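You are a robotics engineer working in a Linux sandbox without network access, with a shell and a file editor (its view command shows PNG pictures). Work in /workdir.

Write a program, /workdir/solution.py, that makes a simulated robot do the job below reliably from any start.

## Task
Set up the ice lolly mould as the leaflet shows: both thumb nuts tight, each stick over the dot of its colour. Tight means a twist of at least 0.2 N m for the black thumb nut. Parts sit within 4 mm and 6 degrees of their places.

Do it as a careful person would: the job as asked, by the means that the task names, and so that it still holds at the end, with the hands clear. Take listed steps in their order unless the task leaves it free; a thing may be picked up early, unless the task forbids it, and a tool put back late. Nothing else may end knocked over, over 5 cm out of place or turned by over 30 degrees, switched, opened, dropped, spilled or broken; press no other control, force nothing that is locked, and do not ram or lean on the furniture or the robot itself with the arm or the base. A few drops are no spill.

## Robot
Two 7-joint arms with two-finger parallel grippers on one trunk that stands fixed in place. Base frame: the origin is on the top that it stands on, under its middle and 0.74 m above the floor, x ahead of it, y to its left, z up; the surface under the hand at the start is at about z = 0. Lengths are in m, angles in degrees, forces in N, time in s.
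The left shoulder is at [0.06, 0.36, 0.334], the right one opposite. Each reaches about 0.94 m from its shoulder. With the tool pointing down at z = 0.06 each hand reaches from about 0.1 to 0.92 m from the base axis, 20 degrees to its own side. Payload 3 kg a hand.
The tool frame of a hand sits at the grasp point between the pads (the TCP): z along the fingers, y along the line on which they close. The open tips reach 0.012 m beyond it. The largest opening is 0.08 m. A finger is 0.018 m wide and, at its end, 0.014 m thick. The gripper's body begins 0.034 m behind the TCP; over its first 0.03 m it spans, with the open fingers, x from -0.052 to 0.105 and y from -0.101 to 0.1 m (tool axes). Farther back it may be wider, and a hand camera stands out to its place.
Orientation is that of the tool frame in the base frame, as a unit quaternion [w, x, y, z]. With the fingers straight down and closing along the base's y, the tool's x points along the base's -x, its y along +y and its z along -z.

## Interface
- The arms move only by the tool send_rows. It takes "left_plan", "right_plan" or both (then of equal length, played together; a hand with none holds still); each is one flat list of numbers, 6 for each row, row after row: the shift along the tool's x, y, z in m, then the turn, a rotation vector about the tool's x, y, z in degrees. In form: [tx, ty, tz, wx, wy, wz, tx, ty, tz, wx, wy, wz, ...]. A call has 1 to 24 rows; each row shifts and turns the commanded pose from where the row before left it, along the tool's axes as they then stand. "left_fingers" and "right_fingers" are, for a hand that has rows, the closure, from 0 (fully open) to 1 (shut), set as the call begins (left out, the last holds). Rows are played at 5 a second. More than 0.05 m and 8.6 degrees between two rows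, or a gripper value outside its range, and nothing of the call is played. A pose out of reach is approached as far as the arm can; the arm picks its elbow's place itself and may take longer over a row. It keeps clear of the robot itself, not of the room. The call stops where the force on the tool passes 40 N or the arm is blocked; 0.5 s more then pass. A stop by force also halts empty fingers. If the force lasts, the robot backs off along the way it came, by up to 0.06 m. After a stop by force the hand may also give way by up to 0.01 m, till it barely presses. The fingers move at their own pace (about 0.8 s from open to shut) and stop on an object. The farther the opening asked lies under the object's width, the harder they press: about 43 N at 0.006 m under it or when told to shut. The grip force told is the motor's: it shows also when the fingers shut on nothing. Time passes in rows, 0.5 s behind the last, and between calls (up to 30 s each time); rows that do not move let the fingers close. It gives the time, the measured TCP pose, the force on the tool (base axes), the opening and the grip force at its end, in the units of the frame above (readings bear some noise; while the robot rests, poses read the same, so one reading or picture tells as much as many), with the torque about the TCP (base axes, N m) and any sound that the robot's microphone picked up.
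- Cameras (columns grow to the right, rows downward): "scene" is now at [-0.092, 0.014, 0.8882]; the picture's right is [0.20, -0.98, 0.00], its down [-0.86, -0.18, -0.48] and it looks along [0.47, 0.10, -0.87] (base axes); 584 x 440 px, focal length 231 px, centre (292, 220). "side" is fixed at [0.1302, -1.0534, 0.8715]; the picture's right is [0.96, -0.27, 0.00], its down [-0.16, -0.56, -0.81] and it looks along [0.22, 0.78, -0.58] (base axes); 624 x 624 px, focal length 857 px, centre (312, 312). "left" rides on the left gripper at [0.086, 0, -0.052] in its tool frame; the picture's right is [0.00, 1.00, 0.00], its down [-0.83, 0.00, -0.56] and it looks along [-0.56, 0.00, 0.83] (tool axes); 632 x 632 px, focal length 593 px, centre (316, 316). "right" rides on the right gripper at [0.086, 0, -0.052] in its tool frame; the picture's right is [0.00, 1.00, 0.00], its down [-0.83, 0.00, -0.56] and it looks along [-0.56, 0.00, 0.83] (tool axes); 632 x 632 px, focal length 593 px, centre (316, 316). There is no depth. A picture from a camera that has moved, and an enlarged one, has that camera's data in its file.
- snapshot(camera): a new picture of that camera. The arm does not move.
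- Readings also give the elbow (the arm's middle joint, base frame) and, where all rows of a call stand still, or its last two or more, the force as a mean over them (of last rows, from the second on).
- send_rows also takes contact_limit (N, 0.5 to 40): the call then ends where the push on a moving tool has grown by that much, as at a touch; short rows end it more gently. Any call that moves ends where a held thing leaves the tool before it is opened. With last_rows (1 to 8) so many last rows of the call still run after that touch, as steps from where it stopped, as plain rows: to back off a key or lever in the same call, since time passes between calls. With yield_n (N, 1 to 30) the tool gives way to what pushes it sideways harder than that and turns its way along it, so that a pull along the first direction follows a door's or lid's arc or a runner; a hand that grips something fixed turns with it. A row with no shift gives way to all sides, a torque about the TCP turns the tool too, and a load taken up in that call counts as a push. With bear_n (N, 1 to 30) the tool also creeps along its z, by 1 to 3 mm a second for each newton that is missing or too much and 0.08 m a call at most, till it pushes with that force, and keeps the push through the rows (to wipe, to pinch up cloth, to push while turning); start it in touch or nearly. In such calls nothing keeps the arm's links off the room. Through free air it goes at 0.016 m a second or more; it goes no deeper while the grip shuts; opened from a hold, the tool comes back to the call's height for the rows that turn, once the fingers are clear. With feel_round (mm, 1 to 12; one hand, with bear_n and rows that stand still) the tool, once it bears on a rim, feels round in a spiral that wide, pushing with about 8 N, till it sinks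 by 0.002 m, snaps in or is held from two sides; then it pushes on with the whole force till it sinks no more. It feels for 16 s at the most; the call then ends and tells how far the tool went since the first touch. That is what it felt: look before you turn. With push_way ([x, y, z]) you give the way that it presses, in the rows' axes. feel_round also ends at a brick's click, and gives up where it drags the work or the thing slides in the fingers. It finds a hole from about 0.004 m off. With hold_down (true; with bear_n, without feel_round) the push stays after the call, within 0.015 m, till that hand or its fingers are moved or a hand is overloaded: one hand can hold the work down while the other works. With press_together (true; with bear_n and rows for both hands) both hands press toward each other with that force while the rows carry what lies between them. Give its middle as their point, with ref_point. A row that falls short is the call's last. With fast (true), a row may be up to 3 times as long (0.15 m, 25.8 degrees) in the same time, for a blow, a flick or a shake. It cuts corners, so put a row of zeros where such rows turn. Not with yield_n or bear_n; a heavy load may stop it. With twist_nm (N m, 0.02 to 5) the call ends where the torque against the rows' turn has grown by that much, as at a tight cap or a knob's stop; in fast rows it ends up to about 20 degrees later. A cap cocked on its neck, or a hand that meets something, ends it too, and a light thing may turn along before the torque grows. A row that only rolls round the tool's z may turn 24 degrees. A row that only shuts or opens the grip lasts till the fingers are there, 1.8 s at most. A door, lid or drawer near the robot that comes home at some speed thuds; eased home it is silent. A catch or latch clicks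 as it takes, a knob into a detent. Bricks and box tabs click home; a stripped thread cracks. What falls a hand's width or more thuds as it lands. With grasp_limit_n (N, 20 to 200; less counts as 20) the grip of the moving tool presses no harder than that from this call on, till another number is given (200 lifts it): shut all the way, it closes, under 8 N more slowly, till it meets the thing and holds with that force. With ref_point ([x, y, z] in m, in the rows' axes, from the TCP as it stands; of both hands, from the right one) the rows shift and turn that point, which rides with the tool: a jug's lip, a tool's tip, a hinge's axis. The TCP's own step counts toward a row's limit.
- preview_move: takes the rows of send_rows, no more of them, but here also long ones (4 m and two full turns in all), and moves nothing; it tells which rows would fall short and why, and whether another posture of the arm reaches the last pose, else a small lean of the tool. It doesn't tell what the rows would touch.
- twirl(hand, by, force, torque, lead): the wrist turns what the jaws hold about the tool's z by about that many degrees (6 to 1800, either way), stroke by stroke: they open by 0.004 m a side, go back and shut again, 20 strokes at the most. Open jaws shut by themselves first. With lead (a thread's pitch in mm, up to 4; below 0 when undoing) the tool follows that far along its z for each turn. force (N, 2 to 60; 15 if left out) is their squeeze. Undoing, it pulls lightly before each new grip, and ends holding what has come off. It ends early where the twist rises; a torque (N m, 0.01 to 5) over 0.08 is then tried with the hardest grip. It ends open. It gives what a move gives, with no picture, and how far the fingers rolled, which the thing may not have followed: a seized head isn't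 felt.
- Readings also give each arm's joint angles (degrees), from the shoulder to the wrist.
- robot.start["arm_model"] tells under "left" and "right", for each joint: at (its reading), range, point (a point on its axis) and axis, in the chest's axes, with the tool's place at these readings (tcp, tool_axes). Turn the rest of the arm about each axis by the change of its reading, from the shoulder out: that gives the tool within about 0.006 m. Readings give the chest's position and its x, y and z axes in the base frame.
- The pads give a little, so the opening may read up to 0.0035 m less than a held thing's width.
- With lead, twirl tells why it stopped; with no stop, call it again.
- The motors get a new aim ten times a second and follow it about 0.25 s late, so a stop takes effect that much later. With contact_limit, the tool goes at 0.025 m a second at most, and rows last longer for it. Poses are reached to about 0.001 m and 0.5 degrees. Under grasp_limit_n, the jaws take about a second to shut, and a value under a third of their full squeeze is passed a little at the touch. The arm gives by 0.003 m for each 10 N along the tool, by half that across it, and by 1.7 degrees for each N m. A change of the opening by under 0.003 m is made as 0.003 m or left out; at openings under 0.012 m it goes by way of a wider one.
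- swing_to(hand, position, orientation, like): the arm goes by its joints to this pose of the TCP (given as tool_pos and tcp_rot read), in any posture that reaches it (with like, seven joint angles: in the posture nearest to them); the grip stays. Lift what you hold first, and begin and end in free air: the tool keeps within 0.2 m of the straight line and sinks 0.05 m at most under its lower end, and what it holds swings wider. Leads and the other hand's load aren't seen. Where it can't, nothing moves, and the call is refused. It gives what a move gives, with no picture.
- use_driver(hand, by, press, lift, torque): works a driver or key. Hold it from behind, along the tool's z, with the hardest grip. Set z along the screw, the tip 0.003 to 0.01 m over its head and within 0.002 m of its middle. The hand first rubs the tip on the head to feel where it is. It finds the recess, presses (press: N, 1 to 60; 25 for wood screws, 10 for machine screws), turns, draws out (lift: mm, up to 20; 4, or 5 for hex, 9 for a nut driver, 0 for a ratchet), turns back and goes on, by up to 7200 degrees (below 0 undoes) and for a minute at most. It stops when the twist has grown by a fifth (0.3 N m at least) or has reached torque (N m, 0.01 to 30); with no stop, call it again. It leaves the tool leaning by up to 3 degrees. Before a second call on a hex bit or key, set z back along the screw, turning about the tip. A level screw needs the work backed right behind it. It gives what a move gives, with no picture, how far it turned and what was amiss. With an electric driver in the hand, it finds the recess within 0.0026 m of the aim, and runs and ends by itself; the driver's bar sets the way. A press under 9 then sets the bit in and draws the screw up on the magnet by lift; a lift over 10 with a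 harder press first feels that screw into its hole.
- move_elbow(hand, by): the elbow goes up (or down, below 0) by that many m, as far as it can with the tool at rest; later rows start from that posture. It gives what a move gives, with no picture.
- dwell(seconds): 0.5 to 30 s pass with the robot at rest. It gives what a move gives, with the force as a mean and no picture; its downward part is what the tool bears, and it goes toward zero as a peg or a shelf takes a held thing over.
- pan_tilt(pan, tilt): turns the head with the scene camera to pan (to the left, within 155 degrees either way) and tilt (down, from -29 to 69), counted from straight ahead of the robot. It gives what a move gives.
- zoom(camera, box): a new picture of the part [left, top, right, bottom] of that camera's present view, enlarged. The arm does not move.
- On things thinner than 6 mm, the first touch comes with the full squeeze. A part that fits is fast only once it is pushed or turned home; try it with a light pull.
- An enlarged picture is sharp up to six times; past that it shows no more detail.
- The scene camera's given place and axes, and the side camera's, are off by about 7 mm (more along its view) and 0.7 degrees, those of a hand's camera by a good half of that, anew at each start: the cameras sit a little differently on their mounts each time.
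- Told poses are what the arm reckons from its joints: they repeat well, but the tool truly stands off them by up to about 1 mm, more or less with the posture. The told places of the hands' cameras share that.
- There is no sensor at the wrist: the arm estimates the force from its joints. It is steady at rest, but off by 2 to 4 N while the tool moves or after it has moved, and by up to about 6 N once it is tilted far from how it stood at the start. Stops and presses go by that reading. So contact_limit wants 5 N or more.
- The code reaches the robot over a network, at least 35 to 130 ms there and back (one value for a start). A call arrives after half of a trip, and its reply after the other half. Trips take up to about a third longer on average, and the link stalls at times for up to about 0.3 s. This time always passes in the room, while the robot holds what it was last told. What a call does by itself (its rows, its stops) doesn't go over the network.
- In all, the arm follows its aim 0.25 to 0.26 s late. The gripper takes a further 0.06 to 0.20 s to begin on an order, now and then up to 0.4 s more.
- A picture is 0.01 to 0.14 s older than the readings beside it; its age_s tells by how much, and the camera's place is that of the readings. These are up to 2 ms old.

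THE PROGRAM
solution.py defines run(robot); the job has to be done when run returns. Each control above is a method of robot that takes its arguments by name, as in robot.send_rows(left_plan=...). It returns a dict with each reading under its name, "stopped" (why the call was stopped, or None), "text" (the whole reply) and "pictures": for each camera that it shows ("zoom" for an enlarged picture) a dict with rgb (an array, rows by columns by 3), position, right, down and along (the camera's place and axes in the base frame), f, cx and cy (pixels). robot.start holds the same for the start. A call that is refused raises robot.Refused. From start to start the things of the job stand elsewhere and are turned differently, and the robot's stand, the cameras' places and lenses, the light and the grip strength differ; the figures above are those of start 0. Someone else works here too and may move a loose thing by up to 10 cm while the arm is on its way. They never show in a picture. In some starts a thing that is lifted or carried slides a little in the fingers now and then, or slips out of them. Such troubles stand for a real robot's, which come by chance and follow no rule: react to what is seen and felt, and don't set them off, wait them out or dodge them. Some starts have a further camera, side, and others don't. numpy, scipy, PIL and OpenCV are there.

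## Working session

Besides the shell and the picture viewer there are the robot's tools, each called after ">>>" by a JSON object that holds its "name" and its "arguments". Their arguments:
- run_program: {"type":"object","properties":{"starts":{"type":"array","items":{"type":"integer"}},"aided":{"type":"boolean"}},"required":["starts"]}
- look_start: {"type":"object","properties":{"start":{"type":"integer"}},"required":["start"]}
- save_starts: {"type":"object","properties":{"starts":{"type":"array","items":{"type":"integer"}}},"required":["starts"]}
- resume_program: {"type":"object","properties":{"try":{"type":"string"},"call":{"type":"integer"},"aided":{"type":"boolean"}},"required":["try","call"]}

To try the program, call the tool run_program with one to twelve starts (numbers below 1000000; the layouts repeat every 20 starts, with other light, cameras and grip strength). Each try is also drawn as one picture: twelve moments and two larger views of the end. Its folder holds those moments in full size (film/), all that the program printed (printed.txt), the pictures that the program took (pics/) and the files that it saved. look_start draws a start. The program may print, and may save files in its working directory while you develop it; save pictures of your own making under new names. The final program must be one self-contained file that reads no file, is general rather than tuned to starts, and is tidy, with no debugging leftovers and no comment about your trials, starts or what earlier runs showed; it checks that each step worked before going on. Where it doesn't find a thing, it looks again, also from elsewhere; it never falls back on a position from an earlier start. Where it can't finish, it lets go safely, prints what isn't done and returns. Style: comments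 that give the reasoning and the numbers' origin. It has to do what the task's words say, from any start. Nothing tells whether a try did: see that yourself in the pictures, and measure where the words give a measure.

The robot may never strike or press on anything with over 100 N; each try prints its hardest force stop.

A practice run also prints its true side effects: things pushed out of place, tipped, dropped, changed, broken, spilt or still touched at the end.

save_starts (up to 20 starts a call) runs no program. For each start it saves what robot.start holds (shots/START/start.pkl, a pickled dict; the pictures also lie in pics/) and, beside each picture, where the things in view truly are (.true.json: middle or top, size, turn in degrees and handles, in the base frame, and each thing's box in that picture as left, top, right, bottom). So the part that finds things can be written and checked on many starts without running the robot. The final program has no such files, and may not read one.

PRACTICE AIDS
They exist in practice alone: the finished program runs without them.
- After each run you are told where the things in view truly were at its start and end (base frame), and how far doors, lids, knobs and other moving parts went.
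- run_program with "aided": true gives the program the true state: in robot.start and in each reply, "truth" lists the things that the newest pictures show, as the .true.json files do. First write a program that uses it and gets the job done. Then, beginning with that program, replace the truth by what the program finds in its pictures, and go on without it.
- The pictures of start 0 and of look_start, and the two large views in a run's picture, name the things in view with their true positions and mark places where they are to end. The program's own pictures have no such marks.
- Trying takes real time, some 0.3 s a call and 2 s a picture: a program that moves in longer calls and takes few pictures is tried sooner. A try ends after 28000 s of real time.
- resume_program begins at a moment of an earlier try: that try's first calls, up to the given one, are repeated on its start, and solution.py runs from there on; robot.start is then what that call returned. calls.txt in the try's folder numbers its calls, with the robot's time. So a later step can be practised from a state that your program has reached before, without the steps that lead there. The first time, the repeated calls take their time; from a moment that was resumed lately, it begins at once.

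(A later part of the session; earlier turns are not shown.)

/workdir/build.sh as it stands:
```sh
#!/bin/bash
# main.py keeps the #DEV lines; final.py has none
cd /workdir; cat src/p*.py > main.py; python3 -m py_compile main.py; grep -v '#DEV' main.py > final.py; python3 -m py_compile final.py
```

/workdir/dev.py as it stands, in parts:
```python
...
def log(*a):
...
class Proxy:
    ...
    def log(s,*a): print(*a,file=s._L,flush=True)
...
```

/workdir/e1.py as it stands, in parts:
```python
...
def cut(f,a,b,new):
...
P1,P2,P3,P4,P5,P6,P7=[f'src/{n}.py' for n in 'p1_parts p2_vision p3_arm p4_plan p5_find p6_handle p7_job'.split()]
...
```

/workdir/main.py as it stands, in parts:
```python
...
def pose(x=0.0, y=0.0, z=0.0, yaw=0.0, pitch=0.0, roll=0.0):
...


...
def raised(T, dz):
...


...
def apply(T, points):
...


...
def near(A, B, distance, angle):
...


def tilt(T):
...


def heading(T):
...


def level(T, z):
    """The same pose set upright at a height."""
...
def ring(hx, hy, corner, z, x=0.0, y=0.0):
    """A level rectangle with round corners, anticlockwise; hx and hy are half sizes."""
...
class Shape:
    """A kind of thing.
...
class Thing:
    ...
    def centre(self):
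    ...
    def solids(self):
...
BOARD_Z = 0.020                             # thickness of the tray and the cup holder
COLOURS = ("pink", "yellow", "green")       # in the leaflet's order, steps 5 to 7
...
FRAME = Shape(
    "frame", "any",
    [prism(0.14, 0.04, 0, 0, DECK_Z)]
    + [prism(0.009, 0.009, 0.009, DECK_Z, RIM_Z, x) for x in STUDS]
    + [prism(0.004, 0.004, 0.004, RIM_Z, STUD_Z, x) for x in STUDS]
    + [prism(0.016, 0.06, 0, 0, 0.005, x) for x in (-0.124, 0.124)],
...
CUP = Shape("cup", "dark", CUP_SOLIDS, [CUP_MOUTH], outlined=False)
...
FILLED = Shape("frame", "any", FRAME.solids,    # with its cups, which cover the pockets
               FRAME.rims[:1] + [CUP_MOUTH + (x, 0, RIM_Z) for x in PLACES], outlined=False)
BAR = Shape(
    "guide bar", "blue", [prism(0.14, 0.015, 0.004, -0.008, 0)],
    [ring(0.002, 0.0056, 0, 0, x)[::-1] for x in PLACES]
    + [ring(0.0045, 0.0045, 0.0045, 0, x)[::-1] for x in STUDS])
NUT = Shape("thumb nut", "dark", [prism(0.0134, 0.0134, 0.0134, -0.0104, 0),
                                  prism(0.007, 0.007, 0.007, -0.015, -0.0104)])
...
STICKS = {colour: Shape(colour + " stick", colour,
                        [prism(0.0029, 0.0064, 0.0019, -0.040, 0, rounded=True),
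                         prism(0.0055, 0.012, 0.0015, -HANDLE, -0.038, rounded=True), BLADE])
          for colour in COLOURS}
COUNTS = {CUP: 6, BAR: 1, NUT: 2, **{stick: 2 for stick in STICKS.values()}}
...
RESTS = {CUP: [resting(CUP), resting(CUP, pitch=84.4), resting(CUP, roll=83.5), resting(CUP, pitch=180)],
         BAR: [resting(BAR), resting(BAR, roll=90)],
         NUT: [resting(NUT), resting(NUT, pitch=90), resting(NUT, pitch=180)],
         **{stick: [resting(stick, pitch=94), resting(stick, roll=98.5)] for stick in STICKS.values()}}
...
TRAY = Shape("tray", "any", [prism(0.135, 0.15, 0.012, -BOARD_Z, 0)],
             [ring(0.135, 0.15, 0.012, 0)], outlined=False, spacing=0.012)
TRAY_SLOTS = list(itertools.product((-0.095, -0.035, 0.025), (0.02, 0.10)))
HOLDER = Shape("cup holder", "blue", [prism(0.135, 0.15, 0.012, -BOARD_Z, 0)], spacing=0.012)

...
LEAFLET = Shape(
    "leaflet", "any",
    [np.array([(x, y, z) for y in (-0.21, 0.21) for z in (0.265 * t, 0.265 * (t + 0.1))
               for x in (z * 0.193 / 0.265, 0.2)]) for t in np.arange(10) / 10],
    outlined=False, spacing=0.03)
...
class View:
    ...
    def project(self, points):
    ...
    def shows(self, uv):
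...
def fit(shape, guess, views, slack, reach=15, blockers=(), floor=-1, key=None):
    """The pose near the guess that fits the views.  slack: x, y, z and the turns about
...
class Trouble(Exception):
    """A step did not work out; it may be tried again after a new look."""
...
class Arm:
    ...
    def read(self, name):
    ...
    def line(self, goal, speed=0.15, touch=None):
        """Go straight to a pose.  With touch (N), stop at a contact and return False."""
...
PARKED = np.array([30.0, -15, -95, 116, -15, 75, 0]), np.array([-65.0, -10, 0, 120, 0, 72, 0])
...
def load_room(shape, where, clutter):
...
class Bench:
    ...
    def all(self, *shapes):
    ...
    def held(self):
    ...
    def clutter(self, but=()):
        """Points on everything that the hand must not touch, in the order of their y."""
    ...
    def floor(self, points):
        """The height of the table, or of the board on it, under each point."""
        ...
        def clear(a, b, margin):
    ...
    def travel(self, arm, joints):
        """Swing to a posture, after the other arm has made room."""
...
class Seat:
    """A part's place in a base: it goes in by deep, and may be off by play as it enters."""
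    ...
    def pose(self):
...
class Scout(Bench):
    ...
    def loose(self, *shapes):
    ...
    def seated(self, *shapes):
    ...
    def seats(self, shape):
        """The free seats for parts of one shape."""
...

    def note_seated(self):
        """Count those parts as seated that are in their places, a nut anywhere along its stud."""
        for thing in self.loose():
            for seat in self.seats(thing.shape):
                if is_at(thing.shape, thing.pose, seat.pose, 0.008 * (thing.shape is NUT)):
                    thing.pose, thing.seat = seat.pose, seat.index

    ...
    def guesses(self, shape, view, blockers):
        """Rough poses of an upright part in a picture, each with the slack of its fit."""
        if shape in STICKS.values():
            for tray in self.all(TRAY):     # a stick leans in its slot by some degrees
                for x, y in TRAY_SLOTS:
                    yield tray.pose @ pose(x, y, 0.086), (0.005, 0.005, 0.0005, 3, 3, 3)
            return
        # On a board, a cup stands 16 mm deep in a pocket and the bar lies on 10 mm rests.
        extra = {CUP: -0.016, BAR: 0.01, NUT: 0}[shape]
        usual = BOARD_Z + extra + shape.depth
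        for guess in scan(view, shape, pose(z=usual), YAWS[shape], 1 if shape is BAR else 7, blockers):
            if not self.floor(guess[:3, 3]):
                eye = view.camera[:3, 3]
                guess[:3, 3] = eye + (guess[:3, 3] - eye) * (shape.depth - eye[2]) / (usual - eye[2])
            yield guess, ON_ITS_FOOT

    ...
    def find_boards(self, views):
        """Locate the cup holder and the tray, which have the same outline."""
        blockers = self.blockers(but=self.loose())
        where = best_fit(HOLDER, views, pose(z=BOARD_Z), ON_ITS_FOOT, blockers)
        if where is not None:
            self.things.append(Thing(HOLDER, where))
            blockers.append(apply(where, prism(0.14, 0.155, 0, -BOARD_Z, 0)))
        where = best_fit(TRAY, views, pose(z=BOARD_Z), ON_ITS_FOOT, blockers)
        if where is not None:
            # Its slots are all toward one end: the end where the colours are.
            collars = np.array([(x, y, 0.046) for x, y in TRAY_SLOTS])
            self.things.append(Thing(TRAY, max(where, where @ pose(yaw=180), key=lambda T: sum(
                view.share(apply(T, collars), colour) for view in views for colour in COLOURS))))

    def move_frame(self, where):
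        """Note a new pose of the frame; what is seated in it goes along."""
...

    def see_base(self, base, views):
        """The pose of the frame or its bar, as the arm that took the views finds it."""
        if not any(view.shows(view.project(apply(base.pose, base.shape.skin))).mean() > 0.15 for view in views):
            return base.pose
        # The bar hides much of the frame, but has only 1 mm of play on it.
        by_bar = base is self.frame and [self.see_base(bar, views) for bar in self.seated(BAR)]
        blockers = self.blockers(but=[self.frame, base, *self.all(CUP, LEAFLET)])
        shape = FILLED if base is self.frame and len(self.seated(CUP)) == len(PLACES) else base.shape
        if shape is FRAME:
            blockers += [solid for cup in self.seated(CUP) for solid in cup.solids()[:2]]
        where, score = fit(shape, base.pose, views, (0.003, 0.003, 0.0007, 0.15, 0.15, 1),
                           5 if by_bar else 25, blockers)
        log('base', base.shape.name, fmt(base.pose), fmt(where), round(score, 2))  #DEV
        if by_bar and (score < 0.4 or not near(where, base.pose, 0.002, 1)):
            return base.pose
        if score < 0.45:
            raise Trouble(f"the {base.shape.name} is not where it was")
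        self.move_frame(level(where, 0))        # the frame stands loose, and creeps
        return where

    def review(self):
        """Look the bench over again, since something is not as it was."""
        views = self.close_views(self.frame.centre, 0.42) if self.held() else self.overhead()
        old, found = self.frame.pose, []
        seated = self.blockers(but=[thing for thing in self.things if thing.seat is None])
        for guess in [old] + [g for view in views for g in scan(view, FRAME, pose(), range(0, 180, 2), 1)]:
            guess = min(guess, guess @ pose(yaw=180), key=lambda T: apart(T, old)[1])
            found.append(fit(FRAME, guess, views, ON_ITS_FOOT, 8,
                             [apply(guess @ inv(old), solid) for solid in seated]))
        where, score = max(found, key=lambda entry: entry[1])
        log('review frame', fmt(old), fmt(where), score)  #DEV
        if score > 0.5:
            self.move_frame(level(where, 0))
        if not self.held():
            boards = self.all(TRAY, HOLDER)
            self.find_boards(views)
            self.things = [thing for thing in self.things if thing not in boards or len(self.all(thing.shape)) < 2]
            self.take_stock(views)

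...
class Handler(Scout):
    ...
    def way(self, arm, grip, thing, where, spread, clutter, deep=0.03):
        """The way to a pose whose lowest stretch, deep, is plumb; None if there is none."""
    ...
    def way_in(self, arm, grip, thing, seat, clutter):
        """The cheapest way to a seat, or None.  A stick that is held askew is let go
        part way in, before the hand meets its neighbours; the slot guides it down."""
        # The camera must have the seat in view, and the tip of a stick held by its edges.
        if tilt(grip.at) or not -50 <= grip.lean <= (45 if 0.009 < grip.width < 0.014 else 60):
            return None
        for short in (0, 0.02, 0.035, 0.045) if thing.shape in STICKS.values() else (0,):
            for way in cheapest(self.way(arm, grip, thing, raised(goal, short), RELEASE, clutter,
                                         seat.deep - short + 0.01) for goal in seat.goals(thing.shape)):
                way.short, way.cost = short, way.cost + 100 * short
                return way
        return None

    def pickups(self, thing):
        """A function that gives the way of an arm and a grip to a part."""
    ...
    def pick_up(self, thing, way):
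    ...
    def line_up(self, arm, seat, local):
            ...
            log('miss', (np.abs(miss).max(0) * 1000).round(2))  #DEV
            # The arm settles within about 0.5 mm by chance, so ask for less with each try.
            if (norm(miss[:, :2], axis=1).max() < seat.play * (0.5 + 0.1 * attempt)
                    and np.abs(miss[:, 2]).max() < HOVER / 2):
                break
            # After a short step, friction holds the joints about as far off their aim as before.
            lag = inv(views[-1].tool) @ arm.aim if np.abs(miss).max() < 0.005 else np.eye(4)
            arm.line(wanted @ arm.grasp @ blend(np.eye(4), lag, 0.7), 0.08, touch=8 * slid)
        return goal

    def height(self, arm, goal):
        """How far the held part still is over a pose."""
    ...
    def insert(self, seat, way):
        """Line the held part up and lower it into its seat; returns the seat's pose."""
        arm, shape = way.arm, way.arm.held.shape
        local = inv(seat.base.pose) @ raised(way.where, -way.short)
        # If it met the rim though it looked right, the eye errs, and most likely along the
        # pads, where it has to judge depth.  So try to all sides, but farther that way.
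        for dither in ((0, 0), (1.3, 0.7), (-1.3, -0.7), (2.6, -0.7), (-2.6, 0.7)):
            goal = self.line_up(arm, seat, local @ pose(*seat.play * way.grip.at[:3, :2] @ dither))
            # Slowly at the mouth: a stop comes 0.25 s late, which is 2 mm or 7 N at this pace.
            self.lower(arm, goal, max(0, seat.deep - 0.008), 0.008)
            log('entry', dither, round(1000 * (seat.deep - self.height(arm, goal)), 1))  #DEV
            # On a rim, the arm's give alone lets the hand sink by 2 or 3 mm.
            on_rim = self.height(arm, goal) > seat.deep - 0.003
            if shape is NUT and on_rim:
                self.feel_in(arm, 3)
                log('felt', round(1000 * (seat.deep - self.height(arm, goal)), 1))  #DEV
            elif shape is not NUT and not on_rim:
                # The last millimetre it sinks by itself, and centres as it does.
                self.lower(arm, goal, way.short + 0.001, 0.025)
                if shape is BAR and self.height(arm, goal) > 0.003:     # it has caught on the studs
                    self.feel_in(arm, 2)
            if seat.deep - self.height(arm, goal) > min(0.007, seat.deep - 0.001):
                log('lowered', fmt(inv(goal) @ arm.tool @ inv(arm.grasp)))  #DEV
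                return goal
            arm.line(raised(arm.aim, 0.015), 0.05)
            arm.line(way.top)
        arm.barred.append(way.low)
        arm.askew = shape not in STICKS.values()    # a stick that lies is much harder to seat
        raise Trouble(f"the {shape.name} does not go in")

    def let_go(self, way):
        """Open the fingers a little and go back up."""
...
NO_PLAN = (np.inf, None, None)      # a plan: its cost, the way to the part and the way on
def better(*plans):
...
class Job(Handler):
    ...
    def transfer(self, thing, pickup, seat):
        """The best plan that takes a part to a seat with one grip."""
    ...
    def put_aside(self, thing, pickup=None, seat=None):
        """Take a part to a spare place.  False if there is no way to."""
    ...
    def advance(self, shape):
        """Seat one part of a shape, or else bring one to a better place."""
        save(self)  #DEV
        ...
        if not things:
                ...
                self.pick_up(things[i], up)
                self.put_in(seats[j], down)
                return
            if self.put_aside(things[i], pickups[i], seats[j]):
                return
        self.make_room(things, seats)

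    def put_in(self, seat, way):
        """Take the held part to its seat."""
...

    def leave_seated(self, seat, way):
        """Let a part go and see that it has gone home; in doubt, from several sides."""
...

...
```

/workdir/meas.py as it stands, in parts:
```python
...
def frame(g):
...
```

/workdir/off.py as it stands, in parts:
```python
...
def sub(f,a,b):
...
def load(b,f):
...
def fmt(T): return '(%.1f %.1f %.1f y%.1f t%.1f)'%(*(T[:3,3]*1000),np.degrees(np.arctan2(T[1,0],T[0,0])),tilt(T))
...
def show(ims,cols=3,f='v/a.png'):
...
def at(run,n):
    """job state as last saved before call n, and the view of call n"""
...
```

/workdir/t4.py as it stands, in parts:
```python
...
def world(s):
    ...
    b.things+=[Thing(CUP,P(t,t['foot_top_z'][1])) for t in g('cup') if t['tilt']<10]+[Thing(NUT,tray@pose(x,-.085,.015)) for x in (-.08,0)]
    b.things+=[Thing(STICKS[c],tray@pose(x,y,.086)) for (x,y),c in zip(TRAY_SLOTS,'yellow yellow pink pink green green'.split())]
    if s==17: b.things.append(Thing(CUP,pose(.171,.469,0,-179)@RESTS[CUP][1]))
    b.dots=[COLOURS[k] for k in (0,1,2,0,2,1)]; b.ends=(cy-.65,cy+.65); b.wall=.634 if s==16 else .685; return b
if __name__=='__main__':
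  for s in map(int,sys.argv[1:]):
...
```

View /workdir/v/a.png

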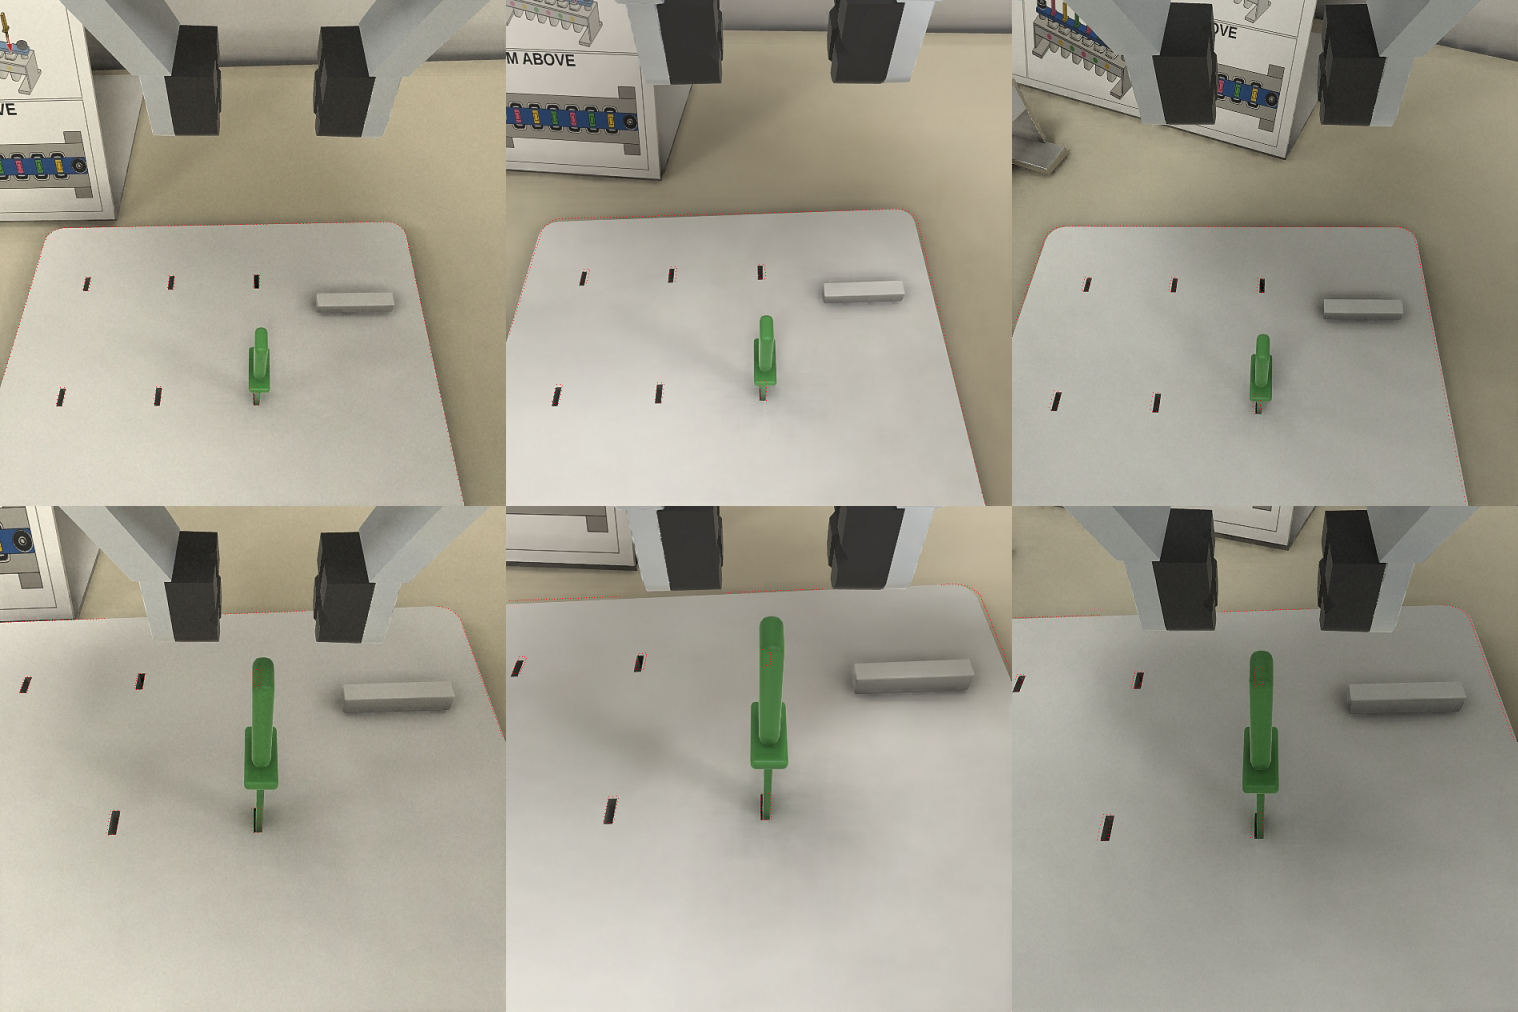

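```bash
cd /workdir && export OMP_NUM_THREADS=1 && cat > e2.py <<'EOF'
from e1 import *
sub(P1,'''TRAY_SLOTS = list(itertools.product((-0.095, -0.035, 0.025), (0.02, 0.10)))
''','''TRAY_SLOTS = [pose(x, y, 0.086) for x in (-0.095, -0.035, 0.025) for y in (0.02, 0.10)]   # its sticks' poses
SLOTTED = Shape("tray", "dark", TRAY.solids,
                [ring(0.002, 0.0056, 0, 0, *slot[:2, 3]) for slot in TRAY_SLOTS], outlined=False)
''')
sub(P5,'''                for x, y in TRAY_SLOTS:
                    yield tray.pose @ pose(x, y, 0.086), (''','''                for slot in TRAY_SLOTS:
                    yield tray.pose @ slot, (''')
sub(P5,'''np.array([(x, y, 0.046) for x, y in TRAY_SLOTS])''','''np.array([apply(slot, (0, 0, -0.04)) for slot in TRAY_SLOTS])''')
sub(P5,'''    def note_seated(self):''','''    def tray_slots(self):
        """The tray's empty slots, as seats."""
        slots = [Seat(tray, None, slot, 0.016, 0.0007) for tray in self.all(TRAY) for slot in TRAY_SLOTS]
        return [slot for slot in slots if all(cdist(slot.pose[None, :2, 3], apply(thing.pose, thing.shape.skin)[:, :2])
                                              .min() > 0.015 for thing in self.loose())]

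    def note_seated(self):''')
cut(P5,'    def see_base(','    def review(','''    def see_base(self, base, views):
        """The pose of the frame, its bar or the tray, as the arm that took the views finds it."""
        if not any(view.shows(view.project(apply(base.pose, base.shape.skin))).mean() > 0.15 for view in views):
            return base.pose
        # The bar hides much of the frame, but has only 1 mm of play on it.
        by_bar = base is self.frame and [self.see_base(bar, views) for bar in self.seated(BAR)]
        blockers = self.blockers(but=[self.frame, base, *self.all(CUP, LEAFLET)])
        shape = {FRAME: FRAME if self.seats(CUP) else FILLED, BAR: BAR, TRAY: SLOTTED}[base.shape]
        if shape is FRAME:
            blockers += [solid for cup in self.seated(CUP) for solid in cup.solids()[:2]]
        where, score = fit(shape, base.pose, views, (0.003, 0.003, 0.0007, 0.15, 0.15, 1),
                           5 if by_bar else 25, blockers)
        log('base', base.shape.name, fmt(base.pose), fmt(where), round(score, 2))  #DEV
        if by_bar and (score < 0.4 or not near(where, base.pose, 0.002, 1)):
            return base.pose
        if score < 0.45:
            raise Trouble(f"the {base.shape.name} is not where it was")
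        if shape is SLOTTED:
            base.pose = level(where, BOARD_Z)
        else:
            self.move_frame(level(where, 0))    # the frame stands loose, and creeps
        return where

''')
sub(P7,'''            if self.put_aside(things[i], pickups[i], seats[j]):
                return
''','''            # A stick that has lain is held by its edges, with the hand leaning along the bar.
            # Where there is no room for that, it is first stood up in the tray.
            slots = self.tray_slots() if shape in STICKS.values() and (self.held() or tilt(things[i].pose) > 10) else []
            _, up, down, slot = better(NO_PLAN + (None,), *(self.transfer(things[i], pickups[i], slot) + (slot,)
                                                            for slot in slots))
            if up:
                log('TRAY', shape.name, up.arm.side, round(up.cost, 1), round(down.cost, 1), up.grip.lean, fmt(up.grip.at), fmt(things[i].pose))  #DEV
                self.pick_up(things[i], up)
                self.insert(slot, down)
                self.let_go(down)
                return
            if any(self.put_aside(things[i], pickups[i], seat) for seat in [seats[j], *slots[:2]]):
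                return
''')
sub(P7,'''                self.put_in(seats[j], down)
''','''                self.insert(seats[j], down)
                self.leave_seated(seats[j], down)
''')
cut(P7,'    def put_in(','    def leave_seated(','')
sub(P6,'''        """Line the held part up and lower it into its seat; returns the seat's pose."""
        arm, shape = way.arm, way.arm.held.shape
''','''        """Take the held part to a seat, line it up and lower it in."""
        arm, shape = way.arm, way.arm.held.shape
        self.travel(arm, way.joints)
''')
sub(P6,'''  #DEV
                return goal
            arm.line(raised(arm.aim, 0.015), 0.05)''','''  #DEV
                return
            arm.line(raised(arm.aim, 0.015), 0.05)''')
sub(P6,'''        for short in (0, 0.02, 0.035, 0.045) if thing.shape in STICKS.values() else (0,):''','''        for short in (0, 0.02, 0.035, 0.045) if seat.base.shape is BAR else (0,):''')
EOF
python3 e2.py && ./build.sh && python3 - <<'EOF'
from off import *
dev._L=sys.stdout
for run in sorted(glob.glob('runs/027*'))[:6]:
    L=open(run+'/log.txt').read().split('\n'); ns=[]
    for l in L:
        if 'snapshot' in l: n=int(l.split()[0][1:])
        if l.startswith(('see green','see yellow')): ns.append(n)
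    for k in (0,6):
        b,v=at(run,ns[k]); v2=load(b,glob.glob(f'{run}/snap{ns[k+1]:04d}_*')[0]); print(len(b.tray_slots()),end=' ')
        b.see_base(b.all(TRAY)[0],[v]); b.see_base(b.all(TRAY)[0],[v,v2])
EOF
```

```text
2 base tray (304.9 -226.2 21.2 y-75.9 t0.0) (304.9 -225.6 21.1 y-75.7 t0.0) 0.79
base tray (304.9 -225.6 20.0 y-75.7 t0.0) (305.3 -225.7 20.0 y-75.8 t0.0) 0.84
5 base tray (304.9 -226.2 21.2 y-75.9 t0.0) (305.0 -225.6 21.1 y-75.8 t0.0) 1.0
base tray (305.0 -225.6 20.0 y-75.8 t0.0) (305.3 -225.8 20.3 y-75.6 t0.1) 0.84
2 base tray (297.1 -124.2 20.8 y-105.1 t0.0) (296.4 -123.8 20.7 y-104.9 t0.0) 0.92
base tray (296.4 -123.8 20.0 y-104.9 t0.0) (296.7 -124.1 19.8 y-105.0 t0.0) 0.92
5 base tray (297.1 -124.2 20.8 y-105.1 t0.0) (296.7 -123.5 20.5 y-105.0 t0.1) 0.98
base tray (296.7 -123.5 20.0 y-105.0 t0.0) (296.7 -123.7 20.4 y-104.9 t0.1) 0.87
2 base tray (318.3 -272.4 21.2 y-84.2 t0.0) (318.2 -272.0 21.1 y-84.1 t0.0) 1.0
base tray (318.2 -272.0 20.0 y-84.1 t0.0) (318.9 -272.1 20.1 y-84.0 t0.0) 0.97
5 base tray (318.3 -272.4 21.2 y-84.2 t0.0) (317.6 -272.3 20.8 y-83.6 t0.1) 1.0
base tray (317.6 -272.3 20.0 y-83.6 t0.0) (318.1 -272.5 20.4 y-83.5 t0.1) 0.95
2 base tray (317.7 -426.9 21.0 y-110.5 t0.0) (317.6 -427.7 20.9 y-110.6 t0.0) 0.97
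base tray (317.6 -427.7 20.0 y-110.6 t0.0) (317.2 -427.5 19.9 y-110.5 t0.0) 0.97
5 base tray (317.7 -426.9 21.0 y-110.5 t0.0) (317.2 -427.4 20.8 y-110.5 t0.0) 1.0
base tray (317.2 -427.4 20.0 y-110.5 t0.0) (317.6 -427.4 20.8 y-110.5 t0.1) 0.8
2 base tray (294.2 -118.2 20.7 y-88.6 t0.0) (293.5 -119.3 20.7 y-88.7 t0.0) 0.79
base tray (293.5 -119.3 20.0 y-88.7 t0.0) (293.6 -120.2 20.0 y-88.5 t0.0) 0.64
5 base tray (294.2 -118.2 20.7 y-88.6 t0.0) (293.9 -119.2 20.6 y-88.5 t0.0) 0.62
base tray (293.9 -119.2 20.0 y-88.5 t0.0) (293.3 -119.6 20.2 y-88.7 t0.0) 0.6
2 base tray (309.0 -124.1 20.5 y-92.8 t0.0) (308.6 -124.4 20.5 y-92.8 t0.0) 1.0
base tray (308.6 -124.4 20.0 y-92.8 t0.0) (308.8 -124.2 20.2 y-92.8 t0.0) 0.99
5 base tray (309.0 -124.1 20.5 y-92.8 t0.0) (308.6 -124.4 20.3 y-92.8 t0.0) 1.0
base tray (308.6 -124.4 20.0 y-92.8 t0.0) (308.6 -124.5 20.5 y-92.7 t0.0) 0.97
```

```bash
cd /workdir && export OMP_NUM_THREADS=1 && sed -i "s/tray@pose(x,y,.086)) for (x,y),c in/tray@sl) for sl,c in/" t4.py && cat > sim.py <<'EOF'
"""offline drop simulator: does the planner get a fallen part home?"""
from t4 import *
def make(kind,seed):
    rng=np.random.default_rng(seed); b=world(seed%20); b.rng=rng
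    sh={'cup':CUP,'nut':NUT,'bar':BAR}.get(kind) or STICKS[COLOURS[rng.integers(3)]]
    b.dots=list(rng.permutation(b.dots))
    for s,n in COUNTS.items():
        for _ in range(n if s is not sh else rng.integers(n)):
            L=b.loose(s); th=L[rng.integers(len(L))]; S=b.seats(s); st=S[rng.integers(len(S))]; th.pose,th.seat=raised(st.pose,-.008*(s is NUT)),st.index
        if s is sh: break
    L=b.loose(sh); th=L[rng.integers(len(L))]; S=b.seats(sh); st=S[rng.integers(len(S))]; a=th.centre[:2].copy()
    cl=b.clutter(but=[th,*b.all(TRAY,HOLDER)])
    while 1:
        t=rng.uniform(); p=a+(st.pose[:2,3]-a)*t+rng.normal(0,.06,2)
        P={CUP:[0,.8,.15,.05],NUT:[.3,.2,.5],BAR:[.9,.1]}.get(sh,[.93,.07]); k=rng.choice(len(P),p=P)
        T=pose(*p,0,rng.uniform(0,360))@RESTS[sh][k]; C=apply(T,sh.corners); f=b.floor(C); T=raised(T,f.max())
        if f.min()==f.max() and load_room(sh,T,cl)>.001 and norm(C[:,:2],axis=1).min()>.055 and all(norm(C[:,:2]-x.shoulder[:2],axis=1).min()>.075 for x in b.arms) and p[0]>-.04 and (np.abs(apply(inv(b.frame.pose),np.r_[p,0]))[:2]>(.14,.04)).any() and not(apply(inv(b.all(LEAFLET)[0].pose),np.r_[p,0])[0]>0 and abs(apply(inv(b.all(LEAFLET)[0].pose),np.r_[p,0])[1])<.21): break
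    th.pose=T; b.out=[]; b.k=k; stub(b); return b,th
def stub(b):
    rng=b.rng
    for a in b.arms:
        a.fingers=lambda *x:None
        def line(goal,*x,a=a,**k): a.aim=goal; return True
        a.line=line
    b.travel=lambda *x:None; b.insert=lambda *x:None
    def again(th):
        cl=b.clutter(but=[th,*b.all(TRAY,HOLDER)]); c=th.centre; b.out.append('sweep%s'%((1000*c[:2]).round().astype(int),))
        for _ in range(20):
            T=pose(*c,rng.normal(0,20))@pose(*-c)@th.pose; C=apply(T,th.shape.corners); T=raised(T,b.floor(c)-C[:,2].min())
            if load_room(th.shape,T,cl)>0 and b.floor(C).max()==b.floor(c): th.pose=T; break
    b.find_again=again
    def pick(th,w): w.arm.held,w.arm.grip,w.arm.grasp=th,w.grip,w.grip.tool
    def go(w): w.arm.held.pose,w.arm.held=w.where,None; b.out.append('tray')
    def seated(s,w): t=w.arm.held; t.pose,t.seat,w.arm.held=s.pose,s.index,None; b.out.append('seat%s%d'%(w.arm.side[0],w.grip.lean)+('s%d'%(1000*w.short) if w.short else ''))
    def down(w):
        t=w.arm.held; w.arm.held=None; t.pose=w.where; c=t.centre; R=RESTS[t.shape]
        r=min(R,key=lambda r:norm(np.abs(r[2,:2])-np.abs(w.where[2,:2]))*(t.shape is not NUT)+abs(r[2,2]-w.where[2,2]))
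        if abs(tilt(r)-tilt(w.where))>1: t.pose=pose(*c[:2],0,heading(w.where@inv(r)))@r
        b.out.append('aside:%s%d'%(t.shape.name.split()[-1],[x is r for x in R].index(True)))
    b.pick_up,b.let_go,b.leave_seated,b.set_down=pick,go,seated,down
    park=b.park
    def p2(x): b.out.append('park'); return park(x)
    b.park=p2; b.park0=park
def play(b,th):
    tr=0; n=len(b.seated())
    for _ in range(16):
        try: b.advance(th.shape)
        except Trouble as e: b.out.append('T'); tr+=1
        if len(b.seated())>n: n=len(b.seated()); b.tried=[]; b.park0(PARKED[0]); [a.barred.clear() for a in b.arms]
        if not b.loose(th.shape): return True
        if tr>1: break
    return False
def plot(b,th=None):
    im=np.full((420,750,3),235,'u1'); U=lambda p:np.rint(np.c_[375-(p[:,1]-sum(b.ends)/2)*560,370-p[:,0]*560]).astype(np.int32)
    for t in sorted(b.things,key=lambda t:t.shape not in(TRAY,HOLDER)):
        for s in t.solids(): cv2.fillConvexPoly(im,cv2.convexHull(U(s)),(255,0,0) if t is th else {TRAY:(200,200,200),HOLDER:(150,180,230),FRAME:(130,130,130),LEAFLET:(255,255,170),BAR:(0,0,200)}.get(t.shape,(0,0,0)))
    for c,r in [((0,0),.055)]+[(a.shoulder[:2],.075) for a in b.arms]: cv2.circle(im,tuple(U(np.array([c]))[0].tolist()),int(r*560),(90,60,60),-1)
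    return im
if __name__=='__main__':
    for seed in range(int(sys.argv[2]),int(sys.argv[3])) if sys.argv[2]!='=' else map(int,sys.argv[3:]):
        b,th=make(sys.argv[1],seed); c=(1000*th.centre[:2]).round().astype(int); t=time.time(); ok=play(b,th)
        print(sys.argv[1],seed,'OK  ' if ok else 'FAIL',f'r{b.k}',c,*b.out,'%.0fs'%(time.time()-t),flush=True)
EOF
(timeout 560 python3 sim.py cup 0 60 > a.txt 2>&1 & timeout 560 python3 sim.py stick 0 60 > b.txt 2>&1; wait); cat a.txt b.txt | cut -c1-220
```

```text
cup 0 OK   r1 [170 102] seatr0 seatr0 seatl0 seatr-10 seatl10 aside:cup0 seatr0 9s
cup 1 OK   r1 [519 320] aside:cup0 seatl0 2s
cup 2 OK   r1 [367 283] seatl0 seatr0 seatl20 park sweep[321 296] aside:cup1 aside:cup0 seatr0 7s
cup 3 OK   r1 [399 102] seatl0 aside:cup1 aside:cup0 seatr0 4s
cup 4 FAIL r2 [ 84 -70] seatl0 seatl0 seatl0 seatr0 seatr10 park park T T 17s
cup 5 FAIL r3 [111 270] park park T T 17s
cup 6 OK   r1 [176 238] aside:cup1 aside:cup0 seatr0 4s
cup 7 OK   r3 [218  43] seatl0 park sweep[148 164] aside:cup3 park sweep[390 -99] aside:cup3 sweep[ 378 -127] aside:stick1 sweep[447 -87] aside:cup3 sweep[432 145] aside:cup2 aside:cup0 seatl0 18s
cup 8 OK   r1 [310 421] seatr0 seatl0 seatl10 seatl20 park sweep[458 421] aside:cup0 seatr-20 14s
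cup 9 OK   r3 [423 -24] seatl10 aside:cup2 aside:cup0 seatl0 5s
cup 10 OK   r1 [324   9] seatr0 seatr0 aside:cup1 aside:cup0 seatr0 6s
cup 11 OK   r2 [404 109] seatl0 seatr-10 seatl10 seatr0 seatr-25 aside:cup0 seatl0 11s
cup 12 OK   r2 [158 508] seatr0 seatr0 seatl0 aside:cup0 seatr0 aside:cup2 aside:cup0 seatr0 9s
cup 13 OK   r1 [396 262] seatr0 aside:cup0 seatr0 2s
cup 14 OK   r1 [258 313] seatr0 seatr-30 1s
cup 15 FAIL r3 [ 396 -218] seatr0 seatl0 seatl0 seatl-20 park sweep[ 456 -218] park sweep[ 456 -158] sweep[456 -98] sweep[ 456 -158] sweep[456 -98] sweep[ 456 -158] sweep[456 -98] sweep[ 456 -158] aside:cup3 sweep[150 -2
cup 16 OK   r2 [338 -41] seatl0 seatl0 seatr0 seatl0 seatl-20 aside:cup2 aside:cup0 seatl0 12s
cup 17 OK   r1 [119 177] seatl0 aside:cup1 aside:cup0 seatr0 5s
cup 18 OK   r2 [ 437 -110] seatl0 seatl0 seatl0 seatl0 aside:cup0 seatl20 8s
cup 19 FAIL r1 [190 275] seatr0 seatl-20 seatl25 seatl30 seatl40 park park T T 29s
cup 20 FAIL r3 [198  68] seatr0 seatr0 seatl0 seatr-10 seatl10 park sweep[114 153] aside:cup3 park sweep[441   5] aside:cup3 sweep[441   5] aside:cup3 sweep[441  74] sweep[441  14] sweep[441  74] 19s
cup 21 OK   r1 [303 388] seatl0 aside:cup1 aside:cup0 seatl0 5s
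cup 22 OK   r1 [422 282] seatl0 seatl0 seatr0 seatl0 seatl10 aside:cup1 aside:cup0 seatr0 12s
cup 23 OK   r1 [251 112] seatr0 seatl0 park sweep[209  88] park sweep[294 173] sweep[442 173] sweep[374 173] aside:cup0 seatr0 5s
cup 24 OK   r1 [133 156] seatl0 seatl0 aside:cup1 aside:cup0 seatl0 5s
cup 25 OK   r1 [274 268] seatr0 seatr0 seatl0 seatl40 aside:cup0 seatr20 10s
cup 26 FAIL r1 [201 310] seatr0 seatr0 seatl0 seatl0 seatl10 park park sweep[234 344] T T 26s
cup 27 OK   r2 [186 -59] seatl0 seatl0 seatr0 park sweep[ 126 -163] aside:cup2 aside:cup0 seatl0 7s
cup 28 OK   r2 [302 466] seatr0 aside:cup2 aside:cup0 seatr0 5s
cup 29 FAIL r1 [  83 -121] seatl0 seatl10 park park T T 8s
cup 30 OK   r2 [302 345] seatr0 seatr0 seatr0 seatl10 seatr30 aside:cup0 seatr0 11s
cup 31 OK   r1 [202  15] seatl0 seatr-10 seatl10 aside:cup1 aside:cup0 seatl0 7s
cup 32 OK   r2 [239 198] seatr0 seatl0 seatl50 aside:cup2 aside:cup0 seatr0 7s
cup 33 OK   r1 [219  90] seatr10 seatl20 aside:cup0 seatr0 3s
cup 34 OK   r1 [430 -14] seatr0 seatr0 seatl0 seatl10 seatl40 park sweep[478 -14] aside:cup1 aside:cup0 seatl0 10s
cup 35 OK   r1 [366  76] seatl0 seatl0 seatr0 seatl0 seatl-30 3s
cup 36 OK   r1 [289 130] seatl-20 0s
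cup 37 OK   r1 [316 657] seatl0 seatl-20 0s
cup 38 OK   r1 [ 358 -136] seatl0 aside:cup0 seatl0 park sweep[ 375 -201] aside:cup1 aside:cup0 seatl0 13s
cup 39 OK   r1 [512 600] seatr0 seatl0 seatl-20 seatl50 park sweep[512 668] aside:cup1 aside:cup0 seatr30 14s
cup 40 OK   r1 [369  93] seatr0 seatr0 seatl0 seatr-10 seatl10 park sweep[392   8] aside:stick1 park sweep[426  67] sweep[444 133] aside:cup1 aside:cup0 seatr0 14s
cup 41 OK   r3 [ 143 -165] park sweep[ 103 -165] aside:cup3 aside:cup2 aside:cup0 seatl0 8s
cup 42 OK   r2 [449 515] seatl0 seatl0 seatr0 seatl0 seatl25 aside:cup0 seatr0 11s
cup 43 OK   r1 [274 138] aside:cup0 seatl0 2s
cup 44 FAIL r1 [185 -11] park sweep[233 -59] park sweep[167 -41] sweep[ 99 -41] T T 10s
cup 45 OK   r2 [322 469] seatr-10 aside:cup2 aside:cup0 seatr0 4s
cup 46 FAIL r1 [444 221] seatr0 seatl0 seatl0 seatl10 aside:cup0 seatr0 park sweep[444 153] park sweep[444  85] aside:stick0 sweep[474 137] sweep[487  90] sweep[471 148] sweep[471 216] sweep[471  68] 17s
cup 47 OK   r2 [196 -22] seatl0 seatl0 seatl0 seatl0 seatr0 park sweep[ 126 -143] aside:cup2 aside:cup0 seatl0 8s
cup 48 OK   r1 [398 516] seatr0 seatl0 seatr0 seatl10 seatl20 aside:cup0 seatr0 14s
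cup 49 OK   r1 [ 465 -128] seatl0 seatr0 park sweep[ 465 -228] park sweep[ 483 -162] sweep[ 483 -222] sweep[ 483 -154] sweep[ 457 -251] aside:stick0 sweep[ 409 -251] aside:cup1 aside:cup0 seatl0 9s
cup 50 OK   r3 [386   1] seatr0 seatr0 seatl0 seatl10 park sweep[416  53] aside:cup3 park sweep[417  53] aside:cup3 aside:nut0 sweep[ 128 -167] aside:cup1 aside:cup0 seatr0 29s
cup 51 OK   r1 [298 409] seatl0 seatl0 seatr0 seatr-20 aside:cup1 aside:cup0 seatl0 8s
cup 52 OK   r1 [171 183] seatr0 seatl0 seatl0 seatl20 aside:cup0 seatr0 aside:cup0 seatr0 12s
cup 53 OK   r1 [290 379] aside:cup1 aside:cup0 seatr0 5s
cup 54 OK   r1 [425 -18] park sweep[473 -18] park sweep[402  53] sweep[354  53] sweep[422  53] sweep[375  40] aside:cup1 seatl-30 4s
cup 55 OK   r1 [ 413 -121] seatr0 park sweep[ 455 -164] aside:cup1 seatl-30 4s
cup 56 OK   r1 [ 143 -152] seatl0 park aside:cup0 seatl0 5s
cup 57 OK   r1 [366 359] seatl0 seatl0 park sweep[434 359] aside:cup0 seatr0 park sweep[135 604] aside:cup0 seatr-10 7s
cup 58 OK   r1 [291 -12] seatl0 seatl0 seatl0 aside:cup0 seatl0 aside:cup0 seatl30 16s
stick 0 OK   r0 [ 255 -277] seatr0 aside:stick0 seatl-45s35 5s
stick 1 OK   r0 [ 365 -497] park sweep[ 450 -412] aside:stick0 seatl-45s35 4s
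stick 2 FAIL r1 [377  48] seatr0 park sweep[445  48] park sweep[411 -11] T T 6s
stick 3 OK   r1 [ 258 -190] seatr-50 0s
stick 4 OK   r1 [ 314 -462] seatr20 aside:stick1 seatl-50 3s
stick 5 OK   r0 [267 -93] seatr0 seatr-45s35 1s
stick 6 OK   r0 [457 117] park sweep[474 183] park sweep[474 251] sweep[474 319] sweep[474 367] aside:stick0 seatl-50 3s
stick 7 OK   r0 [ 414 -250] seatl-45s35 0s
stick 8 OK   r0 [349 -65] seatl-45 0s
stick 9 OK   r0 [ 373 -361] seatr-45 0s
stick 10 OK   r0 [ 387 -218] seatr0 seatr-45 1s
stick 11 OK   r0 [ 335 -373] park aside:stick0 park sweep[ 335 -225] aside:stick0 sweep[ 403 -225] seatl-50s35 10s
stick 12 OK   r0 [257 123] park sweep[191 105] aside:stick0 seatl-45 5s
stick 13 OK   r0 [ 392 -228] tray seatr0 1s
stick 14 FAIL r0 [ 383 -193] park park T T 13s
stick 15 OK   r0 [ 464 -296] seatr10 aside:stick0 seatl-45s35 4s
stick 16 OK   r0 [ 314 -516] aside:stick0 seatr-45 5s
stick 17 OK   r1 [220 -84] seatr0 aside:stick1 seatr-50 4s
stick 18 OK   r0 [ 365 -423] tray seatr-20 2s
stick 19 OK   r0 [278  93] park sweep[371 147] park sweep[430 113] aside:stick0 seatr-45 5s
stick 20 OK   r0 [252 -62] aside:stick0 seatr-45s35 3s
stick 21 FAIL r0 [ 196 -337] park park T T 9s
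stick 22 OK   r0 [358 -49] seatl-50 0s
stick 23 OK   r0 [322 -53] seatl0 park sweep[270 -83] aside:stick0 aside:stick0 seatr-45s35 8s
stick 24 OK   r0 [ 386 -390] seatl-45 0s
stick 25 OK   r0 [315  52] park sweep[443  52] aside:stick0 seatl-45s35 3s
stick 26 OK   r0 [340 -58] seatr0 seatl-45 1s
stick 27 OK   r0 [ 360 -285] seatl0 park sweep[ 394 -319] aside:stick0 aside:stick0 seatl-45 6s
stick 28 OK   r0 [462 116] seatr0 aside:stick0 seatr-50s35 5s
stick 29 FAIL r0 [ 213 -227] seatr25 park park sweep[ 172 -203] T T 9s
stick 30 OK   r0 [281 -98] park sweep[ 247 -157] aside:stick0 aside:stick0 tray seatr0 30s
stick 31 OK   r0 [ 328 -191] aside:stick0 seatr-45s35 4s
stick 32 OK   r0 [206 -50] seatl-45 0s
stick 33 OK   r0 [ 383 -402] seatr0 aside:stick0 seatl-50 4s
stick 34 FAIL r0 [ 365 -220] park aside:stick1 park sweep[ 433 -220] sweep[ 499 -203] T T 13s
stick 35 OK   r0 [ 302 -447] park aside:stick0 aside:stick0 seatl-45 9s
stick 36 OK   r0 [ 350 -550] aside:stick0 seatr-45s35 3s
stick 37 FAIL r0 [392 114] seatr0 park sweep[426  94] aside:stick1 park sweep[439  47] aside:stick0 sweep[ 509 -150] aside:stick0 sweep[ 509 -150] aside:stick0 sweep[ 509 -150] aside:stick0 sweep[ 509 -150] aside:stick0 
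stick 38 OK   r0 [ 276 -385] seatl0 aside:stick0 seatl-45s35 3s
stick 39 OK   r0 [290 -45] seatl-45 1s
stick 40 OK   r0 [446 -40] seatr0 aside:stick0 seatr-45s35 4s
stick 41 OK   r0 [ 377 -322] seatr10 aside:stick0 tray seatr-30 6s
stick 42 OK   r0 [ 329 -132] seatl-45s35 0s
stick 43 OK   r0 [ 264 -110] park sweep[ 352 -110] aside:stick0 seatr-45s35 4s
stick 44 OK   r0 [ 279 -435] seatl-45s35 0s
stick 45 OK   r0 [223 -73] seatr-45 0s
stick 46 OK   r0 [420 -30] aside:stick0 seatl-50 4s
stick 47 OK   r0 [ 282 -215] seatl0 aside:stick0 seatl-45 4s
stick 48 OK   r0 [339 -72] park aside:stick0 aside:stick0 seatr-45s35 8s
stick 49 FAIL r1 [ 455 -163] seatr10 park sweep[ 455 -115] park T T 9s
stick 50 OK   r0 [ 352 -176] seatr0 seatr-45 1s
stick 51 OK   r0 [ 348 -215] seatl0 aside:stick0 tray seatl0 6s
stick 52 OK   r0 [157 112] seatr0 aside:stick0 seatl-45 5s
stick 53 OK   r0 [ 284 -206] seatr0 seatl-45 1s
stick 54 OK   r0 [ 378 -405] park aside:stick0 park sweep[ 342 -540] aside:stick0 seatr-45s35 8s
stick 55 OK   r0 [ 408 -497] seatr0 tray seatr10 1s
stick 56 OK   r0 [ 286 -509] seatr10 aside:stick0 seatr-50 5s
stick 57 FAIL r0 [336 141] seatr0 park aside:stick1 park T T 9s
stick 58 OK   r0 [ 252 -300] aside:stick0 seatr-45 3s
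stick 59 OK   r0 [412 154] aside:stick0 seatl-45 4s
```

```bash
cd /workdir && export OMP_NUM_THREADS=1 && cat > t13.py <<'EOF'
from sim import *
ims=[]
for a in sys.argv[1:]:
    kind={'c':'cup','s':'stick','n':'nut','b':'bar'}[a[0]]; b,th=make(kind,int(a[1:])); im=plot(b,th); cv2.putText(im,a,(5,30),0,1,(0,0,0),2); ims.append(cv2.resize(im,None,fx=.6,fy=.6,interpolation=cv2.INTER_AREA))
show(ims,3)
EOF
python3 t13.py c4 c5 c15 c19 c26 c29 c44 c46 s2 s14 s21 s29 s34 s49 s57; (timeout 500 python3 sim.py nut 0 40 > a.txt 2>&1 & timeout 500 python3 sim.py bar 0 30 > b.txt 2>&1 &) 
```

```text
(no output)
```

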